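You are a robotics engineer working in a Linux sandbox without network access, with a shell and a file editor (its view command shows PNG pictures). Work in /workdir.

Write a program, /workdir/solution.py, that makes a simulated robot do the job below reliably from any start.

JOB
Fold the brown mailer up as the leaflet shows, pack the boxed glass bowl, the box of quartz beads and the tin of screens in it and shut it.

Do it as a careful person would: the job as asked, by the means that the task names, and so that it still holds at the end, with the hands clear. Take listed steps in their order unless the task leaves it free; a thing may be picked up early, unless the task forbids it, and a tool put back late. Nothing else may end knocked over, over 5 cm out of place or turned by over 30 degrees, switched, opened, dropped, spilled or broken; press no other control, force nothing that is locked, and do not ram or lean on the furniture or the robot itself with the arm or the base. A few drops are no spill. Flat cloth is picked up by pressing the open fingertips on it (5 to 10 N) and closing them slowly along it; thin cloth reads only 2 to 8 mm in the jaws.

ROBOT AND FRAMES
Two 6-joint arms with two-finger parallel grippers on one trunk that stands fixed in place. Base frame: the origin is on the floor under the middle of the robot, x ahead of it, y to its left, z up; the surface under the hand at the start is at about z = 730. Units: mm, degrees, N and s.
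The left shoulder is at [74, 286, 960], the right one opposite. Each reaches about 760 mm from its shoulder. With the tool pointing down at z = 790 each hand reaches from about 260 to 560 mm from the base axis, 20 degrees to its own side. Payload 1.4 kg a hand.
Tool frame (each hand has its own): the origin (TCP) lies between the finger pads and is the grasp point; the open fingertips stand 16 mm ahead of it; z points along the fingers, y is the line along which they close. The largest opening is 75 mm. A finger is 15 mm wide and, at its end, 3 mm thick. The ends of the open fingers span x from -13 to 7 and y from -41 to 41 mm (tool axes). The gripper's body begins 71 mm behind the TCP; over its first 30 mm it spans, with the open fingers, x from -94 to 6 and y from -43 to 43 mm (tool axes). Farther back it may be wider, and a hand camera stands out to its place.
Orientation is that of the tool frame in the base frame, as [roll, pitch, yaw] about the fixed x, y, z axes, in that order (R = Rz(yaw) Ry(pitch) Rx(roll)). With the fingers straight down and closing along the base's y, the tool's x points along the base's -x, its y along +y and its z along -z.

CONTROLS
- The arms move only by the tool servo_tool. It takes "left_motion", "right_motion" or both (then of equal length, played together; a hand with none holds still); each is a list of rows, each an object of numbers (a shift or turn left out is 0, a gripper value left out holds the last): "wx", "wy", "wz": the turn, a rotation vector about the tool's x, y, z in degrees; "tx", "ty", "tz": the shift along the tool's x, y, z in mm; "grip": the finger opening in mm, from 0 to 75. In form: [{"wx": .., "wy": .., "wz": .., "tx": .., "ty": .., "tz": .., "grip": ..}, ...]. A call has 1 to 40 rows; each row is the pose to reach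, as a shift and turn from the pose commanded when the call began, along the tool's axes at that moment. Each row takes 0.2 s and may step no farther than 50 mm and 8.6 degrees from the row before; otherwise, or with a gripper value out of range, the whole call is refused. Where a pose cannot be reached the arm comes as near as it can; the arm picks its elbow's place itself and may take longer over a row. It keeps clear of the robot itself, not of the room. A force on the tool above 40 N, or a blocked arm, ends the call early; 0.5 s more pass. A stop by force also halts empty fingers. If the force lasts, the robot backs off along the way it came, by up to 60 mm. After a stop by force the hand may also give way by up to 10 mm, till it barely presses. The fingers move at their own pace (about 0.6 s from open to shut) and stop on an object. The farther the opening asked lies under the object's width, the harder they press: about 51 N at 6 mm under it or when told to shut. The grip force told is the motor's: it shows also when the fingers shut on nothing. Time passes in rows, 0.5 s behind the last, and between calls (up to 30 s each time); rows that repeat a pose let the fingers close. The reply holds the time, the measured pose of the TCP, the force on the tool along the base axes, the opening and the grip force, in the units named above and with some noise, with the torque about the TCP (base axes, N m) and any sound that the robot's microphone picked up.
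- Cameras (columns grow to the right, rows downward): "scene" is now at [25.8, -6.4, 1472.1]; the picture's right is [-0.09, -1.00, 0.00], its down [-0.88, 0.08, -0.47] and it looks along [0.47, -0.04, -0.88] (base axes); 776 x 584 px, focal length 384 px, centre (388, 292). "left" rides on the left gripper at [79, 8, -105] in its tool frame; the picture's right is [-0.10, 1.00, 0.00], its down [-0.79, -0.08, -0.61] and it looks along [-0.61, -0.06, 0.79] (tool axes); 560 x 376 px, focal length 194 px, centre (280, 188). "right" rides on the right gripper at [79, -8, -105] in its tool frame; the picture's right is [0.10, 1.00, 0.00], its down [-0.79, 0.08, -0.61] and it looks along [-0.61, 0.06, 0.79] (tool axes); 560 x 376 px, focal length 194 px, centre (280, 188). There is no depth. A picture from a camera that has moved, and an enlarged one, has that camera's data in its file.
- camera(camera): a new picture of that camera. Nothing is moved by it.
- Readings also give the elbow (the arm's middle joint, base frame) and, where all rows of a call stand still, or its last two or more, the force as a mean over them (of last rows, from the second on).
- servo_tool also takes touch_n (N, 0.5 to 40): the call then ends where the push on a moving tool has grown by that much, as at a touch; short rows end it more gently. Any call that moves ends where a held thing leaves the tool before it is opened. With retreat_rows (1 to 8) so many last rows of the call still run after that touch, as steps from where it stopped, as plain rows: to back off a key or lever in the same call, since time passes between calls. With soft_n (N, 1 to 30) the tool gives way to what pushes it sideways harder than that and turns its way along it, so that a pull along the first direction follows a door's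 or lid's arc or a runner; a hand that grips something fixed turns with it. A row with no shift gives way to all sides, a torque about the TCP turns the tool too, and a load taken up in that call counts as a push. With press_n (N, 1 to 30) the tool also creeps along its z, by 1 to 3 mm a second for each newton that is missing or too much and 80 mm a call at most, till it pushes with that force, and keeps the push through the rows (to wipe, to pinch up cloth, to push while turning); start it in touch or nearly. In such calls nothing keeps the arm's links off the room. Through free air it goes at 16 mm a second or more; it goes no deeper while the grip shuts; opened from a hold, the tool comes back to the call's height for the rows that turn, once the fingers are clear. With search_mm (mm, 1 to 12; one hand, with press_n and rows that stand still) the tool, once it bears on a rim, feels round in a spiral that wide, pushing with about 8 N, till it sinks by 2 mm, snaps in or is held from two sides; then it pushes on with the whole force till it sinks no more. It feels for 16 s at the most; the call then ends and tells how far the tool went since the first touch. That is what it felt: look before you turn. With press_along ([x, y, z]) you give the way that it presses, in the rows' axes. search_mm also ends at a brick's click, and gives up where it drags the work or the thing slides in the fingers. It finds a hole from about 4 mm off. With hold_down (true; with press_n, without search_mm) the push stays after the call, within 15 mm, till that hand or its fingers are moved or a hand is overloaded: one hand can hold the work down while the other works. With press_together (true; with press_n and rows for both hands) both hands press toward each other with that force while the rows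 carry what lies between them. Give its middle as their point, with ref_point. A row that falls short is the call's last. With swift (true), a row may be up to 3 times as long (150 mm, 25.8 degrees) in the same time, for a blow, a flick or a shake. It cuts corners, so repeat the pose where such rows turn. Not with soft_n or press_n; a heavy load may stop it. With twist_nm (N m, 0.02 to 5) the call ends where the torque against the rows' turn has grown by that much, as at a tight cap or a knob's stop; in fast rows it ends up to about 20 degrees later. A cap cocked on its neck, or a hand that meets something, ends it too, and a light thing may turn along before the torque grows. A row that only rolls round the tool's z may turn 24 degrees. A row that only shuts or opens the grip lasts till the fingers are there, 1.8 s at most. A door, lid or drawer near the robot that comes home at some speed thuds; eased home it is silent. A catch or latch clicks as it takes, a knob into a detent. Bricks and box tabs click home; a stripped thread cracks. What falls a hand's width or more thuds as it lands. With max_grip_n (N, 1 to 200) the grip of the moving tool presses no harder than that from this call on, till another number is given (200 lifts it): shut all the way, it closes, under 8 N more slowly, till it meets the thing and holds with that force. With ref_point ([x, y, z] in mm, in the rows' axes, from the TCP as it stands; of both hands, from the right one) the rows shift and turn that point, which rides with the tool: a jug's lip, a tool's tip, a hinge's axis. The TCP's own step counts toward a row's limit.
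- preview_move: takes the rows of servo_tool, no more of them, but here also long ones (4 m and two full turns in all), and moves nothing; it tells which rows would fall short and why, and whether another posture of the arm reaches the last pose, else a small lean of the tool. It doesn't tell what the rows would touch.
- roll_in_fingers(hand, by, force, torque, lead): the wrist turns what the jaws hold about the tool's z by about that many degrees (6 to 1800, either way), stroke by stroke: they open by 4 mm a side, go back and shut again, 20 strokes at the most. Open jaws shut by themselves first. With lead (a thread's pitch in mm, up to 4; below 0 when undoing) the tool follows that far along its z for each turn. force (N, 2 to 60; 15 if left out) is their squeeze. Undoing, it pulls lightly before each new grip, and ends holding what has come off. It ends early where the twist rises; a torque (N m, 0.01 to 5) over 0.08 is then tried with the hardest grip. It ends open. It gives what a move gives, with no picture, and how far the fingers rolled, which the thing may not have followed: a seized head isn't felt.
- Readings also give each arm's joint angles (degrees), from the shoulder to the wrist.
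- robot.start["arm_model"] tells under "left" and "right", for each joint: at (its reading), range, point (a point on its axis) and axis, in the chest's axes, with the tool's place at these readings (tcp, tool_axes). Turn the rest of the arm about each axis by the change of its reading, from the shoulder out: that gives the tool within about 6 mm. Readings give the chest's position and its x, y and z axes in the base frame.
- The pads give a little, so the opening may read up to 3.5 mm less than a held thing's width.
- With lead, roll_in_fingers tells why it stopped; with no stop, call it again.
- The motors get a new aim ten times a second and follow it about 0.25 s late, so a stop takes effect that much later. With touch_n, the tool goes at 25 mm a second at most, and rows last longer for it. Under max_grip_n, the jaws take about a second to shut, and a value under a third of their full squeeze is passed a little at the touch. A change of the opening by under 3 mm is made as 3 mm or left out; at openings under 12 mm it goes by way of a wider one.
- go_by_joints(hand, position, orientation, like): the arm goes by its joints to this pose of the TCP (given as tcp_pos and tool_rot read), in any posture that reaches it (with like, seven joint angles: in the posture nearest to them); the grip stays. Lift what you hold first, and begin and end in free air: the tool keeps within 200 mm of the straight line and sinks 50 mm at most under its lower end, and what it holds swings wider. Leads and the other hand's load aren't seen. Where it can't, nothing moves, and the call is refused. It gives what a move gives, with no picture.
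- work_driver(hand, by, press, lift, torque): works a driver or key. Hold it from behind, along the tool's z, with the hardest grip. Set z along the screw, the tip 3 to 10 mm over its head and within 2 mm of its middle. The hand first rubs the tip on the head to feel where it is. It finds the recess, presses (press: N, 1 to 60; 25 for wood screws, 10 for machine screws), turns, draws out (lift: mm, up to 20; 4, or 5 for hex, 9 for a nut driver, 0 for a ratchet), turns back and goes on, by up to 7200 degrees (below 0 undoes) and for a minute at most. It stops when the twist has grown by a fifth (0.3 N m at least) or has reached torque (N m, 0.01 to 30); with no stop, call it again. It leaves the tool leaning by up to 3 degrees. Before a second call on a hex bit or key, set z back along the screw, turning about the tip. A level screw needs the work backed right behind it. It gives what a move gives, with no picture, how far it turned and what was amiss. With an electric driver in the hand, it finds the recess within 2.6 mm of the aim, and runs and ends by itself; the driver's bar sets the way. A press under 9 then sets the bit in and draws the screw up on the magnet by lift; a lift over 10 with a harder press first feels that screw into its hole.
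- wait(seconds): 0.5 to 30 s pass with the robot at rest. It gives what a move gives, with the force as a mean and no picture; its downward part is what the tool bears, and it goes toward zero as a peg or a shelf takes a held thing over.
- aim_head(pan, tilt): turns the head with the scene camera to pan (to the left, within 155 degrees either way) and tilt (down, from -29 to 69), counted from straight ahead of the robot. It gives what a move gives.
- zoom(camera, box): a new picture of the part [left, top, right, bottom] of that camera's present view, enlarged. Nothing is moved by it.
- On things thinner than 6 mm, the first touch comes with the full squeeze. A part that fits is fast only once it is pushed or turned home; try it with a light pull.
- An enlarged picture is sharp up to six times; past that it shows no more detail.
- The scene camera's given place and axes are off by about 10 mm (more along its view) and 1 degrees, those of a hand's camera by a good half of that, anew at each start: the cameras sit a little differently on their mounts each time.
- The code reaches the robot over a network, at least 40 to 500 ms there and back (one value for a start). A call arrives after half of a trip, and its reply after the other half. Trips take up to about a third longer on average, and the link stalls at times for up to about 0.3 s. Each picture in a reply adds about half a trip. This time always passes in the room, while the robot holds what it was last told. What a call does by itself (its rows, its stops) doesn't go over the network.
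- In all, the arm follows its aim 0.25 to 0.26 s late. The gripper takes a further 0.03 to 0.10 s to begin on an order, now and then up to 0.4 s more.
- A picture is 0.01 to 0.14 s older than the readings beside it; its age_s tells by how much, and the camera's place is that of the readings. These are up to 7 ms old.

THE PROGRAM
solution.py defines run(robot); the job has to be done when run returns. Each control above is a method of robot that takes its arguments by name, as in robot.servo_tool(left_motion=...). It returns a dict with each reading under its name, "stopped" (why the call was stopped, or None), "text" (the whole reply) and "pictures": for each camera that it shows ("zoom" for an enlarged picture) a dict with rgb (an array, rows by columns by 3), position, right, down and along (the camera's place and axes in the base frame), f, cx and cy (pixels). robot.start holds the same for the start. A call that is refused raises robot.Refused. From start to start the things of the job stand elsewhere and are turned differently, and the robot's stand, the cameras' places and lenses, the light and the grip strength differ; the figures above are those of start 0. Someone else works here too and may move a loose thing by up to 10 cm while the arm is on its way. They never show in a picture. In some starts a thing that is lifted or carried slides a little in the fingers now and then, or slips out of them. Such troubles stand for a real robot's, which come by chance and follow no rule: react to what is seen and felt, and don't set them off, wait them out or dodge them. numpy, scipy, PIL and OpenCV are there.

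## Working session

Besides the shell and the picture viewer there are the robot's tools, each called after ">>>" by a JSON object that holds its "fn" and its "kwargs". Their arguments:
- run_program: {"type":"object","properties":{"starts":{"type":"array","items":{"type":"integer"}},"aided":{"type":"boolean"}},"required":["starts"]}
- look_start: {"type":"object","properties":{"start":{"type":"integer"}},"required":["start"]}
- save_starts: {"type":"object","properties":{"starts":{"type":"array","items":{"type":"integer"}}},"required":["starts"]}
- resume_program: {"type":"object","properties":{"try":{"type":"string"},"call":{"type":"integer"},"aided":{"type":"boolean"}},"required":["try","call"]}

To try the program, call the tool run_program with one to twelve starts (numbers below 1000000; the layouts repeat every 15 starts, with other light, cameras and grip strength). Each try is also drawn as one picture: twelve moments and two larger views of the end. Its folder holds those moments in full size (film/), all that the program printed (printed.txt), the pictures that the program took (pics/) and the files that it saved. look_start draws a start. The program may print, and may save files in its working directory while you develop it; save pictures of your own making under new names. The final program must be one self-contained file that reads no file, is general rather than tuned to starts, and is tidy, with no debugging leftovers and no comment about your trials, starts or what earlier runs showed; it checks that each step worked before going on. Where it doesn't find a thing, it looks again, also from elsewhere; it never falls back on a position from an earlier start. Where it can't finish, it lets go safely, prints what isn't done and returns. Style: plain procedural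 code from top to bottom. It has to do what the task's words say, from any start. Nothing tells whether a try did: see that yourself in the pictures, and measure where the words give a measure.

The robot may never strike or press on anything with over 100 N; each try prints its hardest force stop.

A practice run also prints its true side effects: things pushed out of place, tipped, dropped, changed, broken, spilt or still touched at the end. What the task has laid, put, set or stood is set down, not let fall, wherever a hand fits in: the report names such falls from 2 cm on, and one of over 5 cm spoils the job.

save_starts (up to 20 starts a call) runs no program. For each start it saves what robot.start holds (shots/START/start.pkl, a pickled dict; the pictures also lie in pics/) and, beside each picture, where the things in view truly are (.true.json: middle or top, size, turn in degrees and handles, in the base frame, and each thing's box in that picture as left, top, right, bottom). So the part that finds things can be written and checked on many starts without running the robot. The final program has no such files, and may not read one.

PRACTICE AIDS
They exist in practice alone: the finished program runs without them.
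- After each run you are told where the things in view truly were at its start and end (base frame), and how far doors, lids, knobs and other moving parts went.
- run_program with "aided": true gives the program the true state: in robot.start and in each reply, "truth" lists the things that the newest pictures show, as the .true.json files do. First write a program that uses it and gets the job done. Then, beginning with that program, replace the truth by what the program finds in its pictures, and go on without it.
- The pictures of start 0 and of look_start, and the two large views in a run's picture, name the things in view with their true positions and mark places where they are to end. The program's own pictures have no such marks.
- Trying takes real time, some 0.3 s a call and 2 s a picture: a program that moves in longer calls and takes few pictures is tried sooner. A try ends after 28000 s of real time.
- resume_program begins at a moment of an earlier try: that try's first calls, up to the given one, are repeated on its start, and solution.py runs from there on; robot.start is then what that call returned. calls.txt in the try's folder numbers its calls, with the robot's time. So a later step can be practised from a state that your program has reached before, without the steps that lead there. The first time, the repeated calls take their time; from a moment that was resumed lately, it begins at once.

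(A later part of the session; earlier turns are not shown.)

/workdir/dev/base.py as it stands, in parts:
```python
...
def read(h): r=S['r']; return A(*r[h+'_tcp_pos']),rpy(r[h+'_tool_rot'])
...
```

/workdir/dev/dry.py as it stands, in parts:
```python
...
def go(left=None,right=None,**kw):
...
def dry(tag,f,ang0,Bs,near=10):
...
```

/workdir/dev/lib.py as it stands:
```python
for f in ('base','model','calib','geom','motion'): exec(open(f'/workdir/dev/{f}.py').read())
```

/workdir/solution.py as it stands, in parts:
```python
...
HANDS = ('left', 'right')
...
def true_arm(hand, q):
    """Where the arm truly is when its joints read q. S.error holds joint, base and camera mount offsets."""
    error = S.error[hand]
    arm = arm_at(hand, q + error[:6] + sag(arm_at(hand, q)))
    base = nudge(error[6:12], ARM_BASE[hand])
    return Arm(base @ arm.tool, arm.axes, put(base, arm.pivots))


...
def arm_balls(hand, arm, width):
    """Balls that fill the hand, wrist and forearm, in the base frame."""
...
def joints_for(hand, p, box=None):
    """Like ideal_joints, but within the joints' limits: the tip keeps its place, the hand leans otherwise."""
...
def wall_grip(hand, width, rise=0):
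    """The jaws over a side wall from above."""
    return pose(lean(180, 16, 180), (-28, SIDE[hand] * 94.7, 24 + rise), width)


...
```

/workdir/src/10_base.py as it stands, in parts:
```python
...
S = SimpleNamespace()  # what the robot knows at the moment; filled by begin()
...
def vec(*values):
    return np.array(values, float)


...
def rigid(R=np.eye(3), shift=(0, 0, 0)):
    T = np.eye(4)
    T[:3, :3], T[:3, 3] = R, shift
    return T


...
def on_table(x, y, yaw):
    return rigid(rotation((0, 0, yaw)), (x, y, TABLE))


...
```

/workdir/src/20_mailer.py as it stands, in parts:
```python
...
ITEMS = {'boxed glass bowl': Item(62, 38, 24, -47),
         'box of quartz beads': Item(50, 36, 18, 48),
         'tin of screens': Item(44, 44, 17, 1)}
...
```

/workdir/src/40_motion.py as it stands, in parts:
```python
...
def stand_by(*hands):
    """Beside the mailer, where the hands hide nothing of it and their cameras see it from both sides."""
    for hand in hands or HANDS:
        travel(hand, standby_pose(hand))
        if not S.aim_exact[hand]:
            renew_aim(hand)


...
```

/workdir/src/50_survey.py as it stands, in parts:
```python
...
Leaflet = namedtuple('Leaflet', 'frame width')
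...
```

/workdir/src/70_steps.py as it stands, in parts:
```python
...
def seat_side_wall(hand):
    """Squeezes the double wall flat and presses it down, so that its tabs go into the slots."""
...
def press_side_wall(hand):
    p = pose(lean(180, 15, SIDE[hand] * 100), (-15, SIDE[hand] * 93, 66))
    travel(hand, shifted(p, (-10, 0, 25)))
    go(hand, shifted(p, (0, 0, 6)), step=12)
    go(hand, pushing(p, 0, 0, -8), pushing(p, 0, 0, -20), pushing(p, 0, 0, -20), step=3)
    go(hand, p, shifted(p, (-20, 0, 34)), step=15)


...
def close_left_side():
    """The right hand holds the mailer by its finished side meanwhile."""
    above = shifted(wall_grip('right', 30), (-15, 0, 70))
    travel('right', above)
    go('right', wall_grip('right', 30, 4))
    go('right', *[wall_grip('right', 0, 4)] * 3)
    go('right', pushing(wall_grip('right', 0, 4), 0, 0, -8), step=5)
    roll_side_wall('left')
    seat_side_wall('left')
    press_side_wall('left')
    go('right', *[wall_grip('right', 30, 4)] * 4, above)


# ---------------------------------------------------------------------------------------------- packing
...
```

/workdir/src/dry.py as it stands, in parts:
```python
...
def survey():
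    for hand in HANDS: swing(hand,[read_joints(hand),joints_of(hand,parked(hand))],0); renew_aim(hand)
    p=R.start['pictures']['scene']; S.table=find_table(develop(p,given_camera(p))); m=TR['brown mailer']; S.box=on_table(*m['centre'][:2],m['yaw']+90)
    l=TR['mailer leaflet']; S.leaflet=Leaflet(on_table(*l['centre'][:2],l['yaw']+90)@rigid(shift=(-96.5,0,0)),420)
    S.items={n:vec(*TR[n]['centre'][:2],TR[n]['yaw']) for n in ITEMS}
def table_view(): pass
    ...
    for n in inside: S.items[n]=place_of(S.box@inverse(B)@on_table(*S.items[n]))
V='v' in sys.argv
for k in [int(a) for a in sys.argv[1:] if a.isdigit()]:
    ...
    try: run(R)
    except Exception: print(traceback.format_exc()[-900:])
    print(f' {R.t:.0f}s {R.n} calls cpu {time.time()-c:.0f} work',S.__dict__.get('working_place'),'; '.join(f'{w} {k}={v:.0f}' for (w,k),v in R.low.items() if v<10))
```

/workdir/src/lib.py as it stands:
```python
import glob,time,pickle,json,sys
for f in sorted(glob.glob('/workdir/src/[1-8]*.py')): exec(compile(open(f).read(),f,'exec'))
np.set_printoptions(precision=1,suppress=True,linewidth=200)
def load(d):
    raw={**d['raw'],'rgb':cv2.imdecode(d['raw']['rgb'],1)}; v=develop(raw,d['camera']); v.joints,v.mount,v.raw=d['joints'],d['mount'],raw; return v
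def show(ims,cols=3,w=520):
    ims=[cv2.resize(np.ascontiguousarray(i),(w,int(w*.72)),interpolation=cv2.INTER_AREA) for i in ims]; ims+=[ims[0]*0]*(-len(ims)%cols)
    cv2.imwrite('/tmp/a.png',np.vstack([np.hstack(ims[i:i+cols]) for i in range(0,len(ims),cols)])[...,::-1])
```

```bash
cd /workdir; (timeout 560 python3 src/dry.py 1 2 3 4 5 6 7 > /tmp/d1.txt 2>&1 &  timeout 560 python3 src/dry.py 8 9 10 11 12 13 14 > /tmp/d2.txt 2>&1; wait); cat /tmp/d1.txt /tmp/d2.txt
```

```text
== layout 1
  set the tin of screens aside: 28s cpu 1 [407. 173.   4.] [ 425. -260.  150.]
  set the boxed glass bowl aside: 27s cpu 1 [407. 173.   4.] [ 395. -370.    0.]
The mailer is folded, packed and shut.
 1090s 357 calls cpu 31 work [370. 115.   0.] runT gap=-10; runT r:body=-16; raise_front_wallT r:body=4; raise_front_wall gap=7; raise_front_wall r:body=-3; fold_ears gap=2; fold_ears r:leaf=-2; close_left_side gap=-20; close_left_side/press_side_wallT gap=10; close_left_side/press_side_wall gap=-7; fold_tuckT r:body=-19; fold_tuck r:body=-19
== layout 2
Traceback (most recent call last):
  File "/workdir/src/dry.py", line 78, in <module>
    try: run(R)
         ~~~^^^
  File "/workdir/src/80_run.py", line 135, in run
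    get_ready()
    ~~~~~~~~~^^
  File "/workdir/src/80_run.py", line 60, in get_ready
    survey()
    ~~~~~~^^
  File "/workdir/src/dry.py", line 50, in survey
    l=TR['mailer leaflet']; S.leaflet=Leaflet(on_table(*l['centre'][:2],l['yaw']+90)@rigid(shift=(-96.5,0,0)),420)
      ~~^^^^^^^^^^^^^^^^^^
KeyError: 'mailer leaflet'

 11s 4 calls cpu 0 work None 
== layout 3
Traceback (most recent call last):
  File "/workdir/src/dry.py", line 78, in <module>
    try: run(R)
         ~~~^^^
  File "/workdir/src/80_run.py", line 135, in run
    get_ready()
    ~~~~~~~~~^^
  File "/workdir/src/80_run.py", line 60, in get_ready
    survey()
    ~~~~~~^^
  File "/workdir/src/dry.py", line 50, in survey
    l=TR['mailer leaflet']; S.leaflet=Leaflet(on_table(*l['centre'][:2],l['yaw']+90)@rigid(shift=(-96.5,0,0)),420)
      ~~^^^^^^^^^^^^^^^^^^
KeyError: 'mailer leaflet'

 9s 4 calls cpu 0 work None 
== layout 4
Traceback (most recent call last):
  File "/workdir/src/dry.py", line 78, in <module>
    try: run(R)
         ~~~^^^
  File "/workdir/src/80_run.py", line 135, in run
    get_ready()
    ~~~~~~~~~^^
  File "/workdir/src/80_run.py", line 60, in get_ready
    survey()
    ~~~~~~^^
  File "/workdir/src/dry.py", line 50, in survey
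    l=TR['mailer leaflet']; S.leaflet=Leaflet(on_table(*l['centre'][:2],l['yaw']+90)@rigid(shift=(-96.5,0,0)),420)
      ~~^^^^^^^^^^^^^^^^^^
KeyError: 'mailer leaflet'

 9s 4 calls cpu 0 work None 
== layout 5
Traceback (most recent call last):
  File "/workdir/src/dry.py", line 78, in <module>
    try: run(R)
         ~~~^^^
  File "/workdir/src/80_run.py", line 135, in run
    get_ready()
    ~~~~~~~~~^^
  File "/workdir/src/80_run.py", line 60, in get_ready
    survey()
    ~~~~~~^^
  File "/workdir/src/dry.py", line 50, in survey
    l=TR['mailer leaflet']; S.leaflet=Leaflet(on_table(*l['centre'][:2],l['yaw']+90)@rigid(shift=(-96.5,0,0)),420)
      ~~^^^^^^^^^^^^^^^^^^
KeyError: 'mailer leaflet'

 11s 4 calls cpu 0 work None 
== layout 6
Traceback (most recent call last):
  File "/workdir/src/dry.py", line 78, in <module>
    try: run(R)
         ~~~^^^
  File "/workdir/src/80_run.py", line 135, in run
    get_ready()
    ~~~~~~~~~^^
  File "/workdir/src/80_run.py", line 60, in get_ready
    survey()
    ~~~~~~^^
  File "/workdir/src/dry.py", line 50, in survey
    l=TR['mailer leaflet']; S.leaflet=Leaflet(on_table(*l['centre'][:2],l['yaw']+90)@rigid(shift=(-96.5,0,0)),420)
      ~~^^^^^^^^^^^^^^^^^^
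KeyError: 'mailer leaflet'

 11s 4 calls cpu 0 work None 
== layout 7
Traceback (most recent call last):
  File "/workdir/src/dry.py", line 78, in <module>
    try: run(R)
         ~~~^^^
  File "/workdir/src/80_run.py", line 135, in run
    get_ready()
    ~~~~~~~~~^^
  File "/workdir/src/80_run.py", line 60, in get_ready
    survey()
    ~~~~~~^^
  File "/workdir/src/dry.py", line 50, in survey
    l=TR['mailer leaflet']; S.leaflet=Leaflet(on_table(*l['centre'][:2],l['yaw']+90)@rigid(shift=(-96.5,0,0)),420)
      ~~^^^^^^^^^^^^^^^^^^
KeyError: 'mailer leaflet'

 10s 4 calls cpu 0 work None 
== layout 8
Traceback (most recent call last):
  File "/workdir/src/dry.py", line 78, in <module>
    try: run(R)
         ~~~^^^
  File "/workdir/src/80_run.py", line 135, in run
    get_ready()
    ~~~~~~~~~^^
  File "/workdir/src/80_run.py", line 60, in get_ready
    survey()
    ~~~~~~^^
  File "/workdir/src/dry.py", line 50, in survey
    l=TR['mailer leaflet']; S.leaflet=Leaflet(on_table(*l['centre'][:2],l['yaw']+90)@rigid(shift=(-96.5,0,0)),420)
      ~~^^^^^^^^^^^^^^^^^^
KeyError: 'mailer leaflet'

 11s 4 calls cpu 0 work None 
== layout 9
Traceback (most recent call last):
  File "/workdir/src/dry.py", line 78, in <module>
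    try: run(R)
         ~~~^^^
  File "/workdir/src/80_run.py", line 135, in run
    get_ready()
    ~~~~~~~~~^^
  File "/workdir/src/80_run.py", line 60, in get_ready
    survey()
    ~~~~~~^^
  File "/workdir/src/dry.py", line 50, in survey
    l=TR['mailer leaflet']; S.leaflet=Leaflet(on_table(*l['centre'][:2],l['yaw']+90)@rigid(shift=(-96.5,0,0)),420)
      ~~^^^^^^^^^^^^^^^^^^
KeyError: 'mailer leaflet'

 10s 4 calls cpu 0 work None 
== layout 10
Traceback (most recent call last):
  File "/workdir/src/dry.py", line 78, in <module>
    try: run(R)
         ~~~^^^
  File "/workdir/src/80_run.py", line 135, in run
    get_ready()
    ~~~~~~~~~^^
  File "/workdir/src/80_run.py", line 60, in get_ready
    survey()
    ~~~~~~^^
  File "/workdir/src/dry.py", line 50, in survey
    l=TR['mailer leaflet']; S.leaflet=Leaflet(on_table(*l['centre'][:2],l['yaw']+90)@rigid(shift=(-96.5,0,0)),420)
      ~~^^^^^^^^^^^^^^^^^^
KeyError: 'mailer leaflet'

 9s 4 calls cpu 0 work None 
== layout 11
Traceback (most recent call last):
  File "/workdir/src/dry.py", line 78, in <module>
    try: run(R)
         ~~~^^^
  File "/workdir/src/80_run.py", line 135, in run
    get_ready()
    ~~~~~~~~~^^
  File "/workdir/src/80_run.py", line 60, in get_ready
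    survey()
    ~~~~~~^^
  File "/workdir/src/dry.py", line 50, in survey
    l=TR['mailer leaflet']; S.leaflet=Leaflet(on_table(*l['centre'][:2],l['yaw']+90)@rigid(shift=(-96.5,0,0)),420)
      ~~^^^^^^^^^^^^^^^^^^
KeyError: 'mailer leaflet'

 10s 4 calls cpu 0 work None 
== layout 12
Traceback (most recent call last):
  File "/workdir/src/dry.py", line 78, in <module>
    try: run(R)
         ~~~^^^
  File "/workdir/src/80_run.py", line 135, in run
    get_ready()
    ~~~~~~~~~^^
  File "/workdir/src/80_run.py", line 60, in get_ready
    survey()
    ~~~~~~^^
  File "/workdir/src/dry.py", line 50, in survey
    l=TR['mailer leaflet']; S.leaflet=Leaflet(on_table(*l['centre'][:2],l['yaw']+90)@rigid(shift=(-96.5,0,0)),420)
      ~~^^^^^^^^^^^^^^^^^^
KeyError: 'mailer leaflet'

 10s 4 calls cpu 0 work None 
== layout 13
Traceback (most recent call last):
  File "/workdir/src/dry.py", line 78, in <module>
    try: run(R)
         ~~~^^^
  File "/workdir/src/80_run.py", line 135, in run
    get_ready()
    ~~~~~~~~~^^
  File "/workdir/src/80_run.py", line 60, in get_ready
    survey()
    ~~~~~~^^
  File "/workdir/src/dry.py", line 50, in survey
    l=TR['mailer leaflet']; S.leaflet=Leaflet(on_table(*l['centre'][:2],l['yaw']+90)@rigid(shift=(-96.5,0,0)),420)
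      ~~^^^^^^^^^^^^^^^^^^
KeyError: 'mailer leaflet'

 11s 4 calls cpu 0 work None 
== layout 14
Traceback (most recent call last):
  File "/workdir/src/dry.py", line 78, in <module>
    try: run(R)
         ~~~^^^
  File "/workdir/src/80_run.py", line 135, in run
    get_ready()
    ~~~~~~~~~^^
  File "/workdir/src/80_run.py", line 60, in get_ready
    survey()
    ~~~~~~^^
  File "/workdir/src/dry.py", line 50, in survey
    l=TR['mailer leaflet']; S.leaflet=Leaflet(on_table(*l['centre'][:2],l['yaw']+90)@rigid(shift=(-96.5,0,0)),420)
      ~~^^^^^^^^^^^^^^^^^^
KeyError: 'mailer leaflet'

 11s 4 calls cpu 0 work None 
```

```bash
cd /workdir; python3 - <<'EOF'
import re
s=open('src/dry.py').read()
s=s.replace("l=TR['mailer leaflet']; S.leaflet=Leaflet(on_table(*l['centre'][:2],l['yaw']+90)@rigid(shift=(-96.5,0,0)),420)","x,y=LEAF[k]; S.leaflet=Leaflet(on_table(x,y-210,0),420)")
s=s.replace("V='v' in sys.argv","LEAF=[(553,-75),(485,-65),(582,10),(662,70),(594,98),(610,-134),(578,-82),(538,98),(554,-146),(586,18),(638,-34),(602,-122),(546,34),(550,-74),(562,-58)]\nV='v' in sys.argv")
s=s.replace("S.items={n:vec(*TR[n]['centre'][:2],TR[n]['yaw']) for n in ITEMS}","S.items={n:vec(*TR[n]['centre'][:2],TR[n]['yaw']) if n in TR else print('  no',n) or vec(430+70*i,S.table[:,1].min()+130,30) for i,n in enumerate(ITEMS)}")
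s=s.replace("print(traceback.format_exc()[-900:])","print(*traceback.format_exc().split('\\n')[-5:])")
s=s.replace("if v<10))","if v<6))")
open('src/dry.py','w').write(s)
EOF
(timeout 560 python3 src/dry.py 2 3 4 5 6 7 8 > /tmp/d1.txt 2>&1 &  timeout 560 python3 src/dry.py 9 10 11 12 13 14 > /tmp/d2.txt 2>&1; wait); cat /tmp/d1.txt /tmp/d2.txt | sed 's/close_left_side gap=[-0-9]*; //; s/close_left_side.press_side_wall gap=[-0-9]*;\?//; s/fold_ears gap=2; //; s/The mailer is folded.*/OK/'
```

```text
== layout 2
  set the tin of screens aside: 31s cpu 1 [490. 275.  16.] [ 395. -260.  120.]
  set the box of quartz beads aside: 28s cpu 1 [490. 275.  16.] [ 500. -300.    0.]
  set the boxed glass bowl aside: 29s cpu 1 [490. 275.  16.] [ 335. -350.    0.]
  slide the blank within reach: 30s cpu 1 [370. 165.  16.]
OK
 1154s 378 calls cpu 33 work [400. 115.   0.] runT gap=-4; 
== layout 3
  set the tin of screens aside: 29s cpu 1 [480. 261.  -2.] [ 395. -260.  120.]
  set the boxed glass bowl aside: 25s cpu 1 [480. 261.  -2.] [ 515. -260.    0.]
  set the box of quartz beads aside: 28s cpu 1 [480. 261.  -2.] [ 455. -310.   90.]
  slide the blank within reach: 34s cpu 2 [380. 165.   6.]
OK
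 1141s 379 calls cpu 28 work [420. 115.   0.] runT gap=-0; 
== layout 4
  set the box of quartz beads aside: 32s cpu 1 [440. 262.  60.] [ 395. -260.   90.]
  set the boxed glass bowl aside: 32s cpu 1 [440. 262.  60.] [ 515. -260.  180.]
  set the tin of screens aside: 30s cpu 1 [440. 262.  60.] [ 320. -280.  180.]
  slide the blank within reach: 64s cpu 12 [360. 195.  18.]
OK
 1176s 384 calls cpu 37 work [400. 115.   0.] runT gap=-4; runT l:body=-6; slide_blankT l:body=-2; 
== layout 5
  set the tin of screens aside: 32s cpu 1 [382.  27.  16.] [ 395. -390.  120.]
  slide the blank within reach: 29s cpu 1 [360. 120.  16.]
OK
 1091s 351 calls cpu 22 work [400. 115.   0.] runT gap=-4; 
== layout 6
  set the tin of screens aside: 27s cpu 1 [290.  96.   5.] [ 485. -260.  180.]
  set the boxed glass bowl aside: 30s cpu 1 [290.  96.   5.] [ 320. -260.  180.]
  slide the blank within reach: 28s cpu 1 [360. 150.   5.]
OK
 1109s 364 calls cpu 31 work [400. 115.   0.] runT gap=-4; 
== layout 7
  set the box of quartz beads aside: 29s cpu 1 [342. 346.  -2.] [ 380. -260.   90.]
  set the boxed glass bowl aside: 29s cpu 1 [342. 346.  -2.] [ 470. -290.    0.]
  set the tin of screens aside: 29s cpu 1 [342. 346.  -2.] [ 320. -290.  180.]
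  slide the blank within reach: 33s cpu 9 [360. 210.  18.]
OK
 1129s 377 calls cpu 36 work [400. 115.   0.] runT gap=-4; 
== layout 8
  set the boxed glass bowl aside: 27s cpu 1 [403.  42.  22.] [ 335. -260.  180.]
  slide the blank within reach: 35s cpu 12 [360. 135.   6.]
OK
 1094s 353 calls cpu 41 work [400. 115.   0.] runT gap=-4; 
== layout 9
  set the boxed glass bowl aside: 29s cpu 1 [451. 237.  -3.] [ 395. -360.    0.]
  set the tin of screens aside: 30s cpu 1 [451. 237.  -3.] [ 515. -260.    0.]
  slide the blank within reach: 34s cpu 10 [360. 165.   6.]
OK
 1135s 367 calls cpu 39 work [400. 115.   0.] runT gap=-4; 
== layout 10
  set the tin of screens aside: 29s cpu 1 [417. 142.  16.] [ 365. -260.   60.]
  set the box of quartz beads aside: 29s cpu 1 [417. 142.  16.] [ 395. -370.  180.]
OK
 1097s 357 calls cpu 32 work [400. 115.   0.] runT gap=-4; 
== layout 11
  set the tin of screens aside: 26s cpu 1 [453. 122. -32.] [ 395. -410.  180.]
  set the boxed glass bowl aside: 26s cpu 1 [453. 122. -32.] [ 350. -260.  180.]
  slide the blank within reach: 34s cpu 16 [360. 150.   6.]
OK
 1116s 367 calls cpu 49 work [400. 115.   0.] runT gap=-4; 
== layout 12
  set the boxed glass bowl aside: 29s cpu 1 [398. 228.   0.] [ 380. -270.    0.]
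  set the box of quartz beads aside: 28s cpu 1 [398. 228.   0.] [ 485. -310.   90.]
  set the tin of screens aside: 27s cpu 1 [398. 228.   0.] [ 320. -330.  180.]
  slide the blank within reach: 33s cpu 21 [360. 165.  12.]
OK
 1145s 379 calls cpu 57 work [400. 115.   0.] runT gap=-4; 
== layout 13
  set the boxed glass bowl aside: 29s cpu 1 [365. 124.  21.] [ 455. -310.  -90.]
  set the tin of screens aside: 31s cpu 1 [365. 124.  21.] [ 395. -420.    0.]
OK
 1110s 359 calls cpu 32 work [400. 115.   0.] runT gap=-4; 
== layout 14
  set the tin of screens aside: 29s cpu 1 [391. 125.  29.] [ 380. -420.  180.]
OK
 1066s 344 calls cpu 30 work [400. 115.   0.] runT gap=-4; 
```

```bash
cd /workdir; for d in runs/06[0-9]_start0 runs/07[0-3]_start0; do echo "$d: $(sed -n '/^def run/,$p' $d/solution.py | grep -n "roll('left')" | head -2 | cut -c1-330)"; done; cat > /tmp/g.py <<'EOF'
exec(open('/workdir/src/lib.py').read())
S.error={h:np.zeros(18) for h in HANDS}
for y in (90,115,140):
  for x in (380,400,420):
    S.box=on_table(x,y,0)
    r=arm_balls('right',true_arm('right',joints_for('right',wall_grip('right',0,4))),10)
    l=arm_balls('left',true_arm('left',joints_for('left',wall_grip('left',0,4))),70)
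    d=cdist(l[:,:3],r[:,:3])-l[:,3:]-r[:,3]; i,j=np.unravel_index(d.argmin(),d.shape); print(x,y,d.min().round(),l[i],r[j],len(l)-i,len(r)-j)
EOF
python3 /tmp/g.py
```

```text
runs/060_start0: 117:    side_crease('left'); side_up('left'); print('CALL',len(LOG),S['ang']); S['loud']=1; S['told']=dict(S['ang']); roll('left'); zoom_at(put(S['B'],(0,0,50)),200)
runs/061_start0: 117:    side_crease('left'); side_up('left'); print('CALL',len(LOG),S['ang']); S['loud']=1; S['told']=dict(S['ang']); roll('left'); zoom_at(put(S['B'],(0,0,50)),200)
runs/062_start0: 
runs/063_start0: 
runs/064_start0: 
runs/065_start0: 
runs/066_start0: 
runs/067_start0: 
runs/068_start0: 
runs/069_start0: 137:    do('right',[wall_grip('right',0)]*4); do('right',wall_grip('right',0,0,(0,0,-8))); let_lid(90); look(); roll('left')
runs/070_start0: 142:    do('right',[wall_grip('right',0)]*4); do('right',wall_grip('right',0,0,(0,0,-8))); let_lid(90); look(); roll('left')
runs/071_start0: 
runs/072_start0: 
runs/073_start0: 
380 90 50.0 [407.9 158.8 962.6  32. ] [392.5  45.6 958.2  32. ] 11 11
400 90 53.0 [428.4 160.3 962.8  32. ] [414.1  43.9 958.7  32. ] 11 11
420 90 56.0 [448.9 161.6 962.9  32. ] [435.5  42.2 959.1  32. ] 11 11
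380 115 54.0 [409.6 188.9 963.1  32. ] [390.4  72.6 957.7  32. ] 11 11
400 115 57.0 [429.9 190.1 963.2  32. ] [412.1  71.  958.1  32. ] 11 11
420 115 59.0 [450.2 191.3 963.3  32. ] [433.7  69.3 958.6  32. ] 11 11
380 140 58.0 [411.  219.3 963.5  32. ] [388.5  99.4 957.1  32. ] 11 11
400 140 60.0 [431.2 220.3 963.6  32. ] [410.3  97.8 957.6  32. ] 11 11
420 140 63.0 [451.3 221.1 963.6  32. ] [431.9  96.2 958.1  32. ] 11 11
```

```bash
cd /workdir; python3 - <<'EOF'
s=open('src/70_steps.py').read()
s=s.replace("""    seat_side_wall('left')
    press_side_wall('left')
    go('right', *[wall_grip('right', 30, 4)] * 4, above)
""","""    seat_side_wall('left')
    go('right', *[wall_grip('right', 30, 4)] * 4, above)
    stand_by('right')
    press_side_wall('left')
""")
open('src/70_steps.py','w').write(s)
s=open('src/dry.py').read()
s=s.replace("V='v' in sys.argv","""V='v' in sys.argv
FORCE=[vec(*map(float,a[2:].split(','))) for a in sys.argv if a.startswith('w=')]
if FORCE:
    def working_place(y): return FORCE[0]+(0,y-115,0)""")
s=s.replace("if v<6))","if v<(16 if 'leaf' in k or 'body' in k else 6) and 'T' not in w))")
open('src/dry.py','w').write(s)
EOF
(for w in 400,115,0 385,140,0 ; do python3 src/dry.py 1 w=$w | tail -1; done > /tmp/d1.txt & for w in 390,115,-8 385,140,-6 ; do python3 src/dry.py 1 w=$w | tail -1; done > /tmp/d2.txt; wait); cat /tmp/d1.txt /tmp/d2.txt
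```

```text
 1089s 358 calls cpu 31 work [400. 115.   0.] fold_ears gap=2; fold_ears r:leaf=-20; fold_tuck r:body=8
 1088s 358 calls cpu 32 work [385. 140.   0.] raise_front_wall gap=6; raise_front_wall r:body=6; fold_ears gap=1; fold_ears r:leaf=-8; fold_tuck r:body=-7
 1090s 358 calls cpu 30 work [390. 115.  -8.] raise_front_wall gap=5; raise_front_wall r:body=1; fold_ears gap=0; fold_ears r:leaf=13; fold_tuck r:body=-15
 1089s 358 calls cpu 24 work [385. 140.  -6.] raise_front_wall gap=5; raise_front_wall r:body=-0; fold_ears gap=0; fold_ears r:leaf=11; fold_tuck r:body=-17
```

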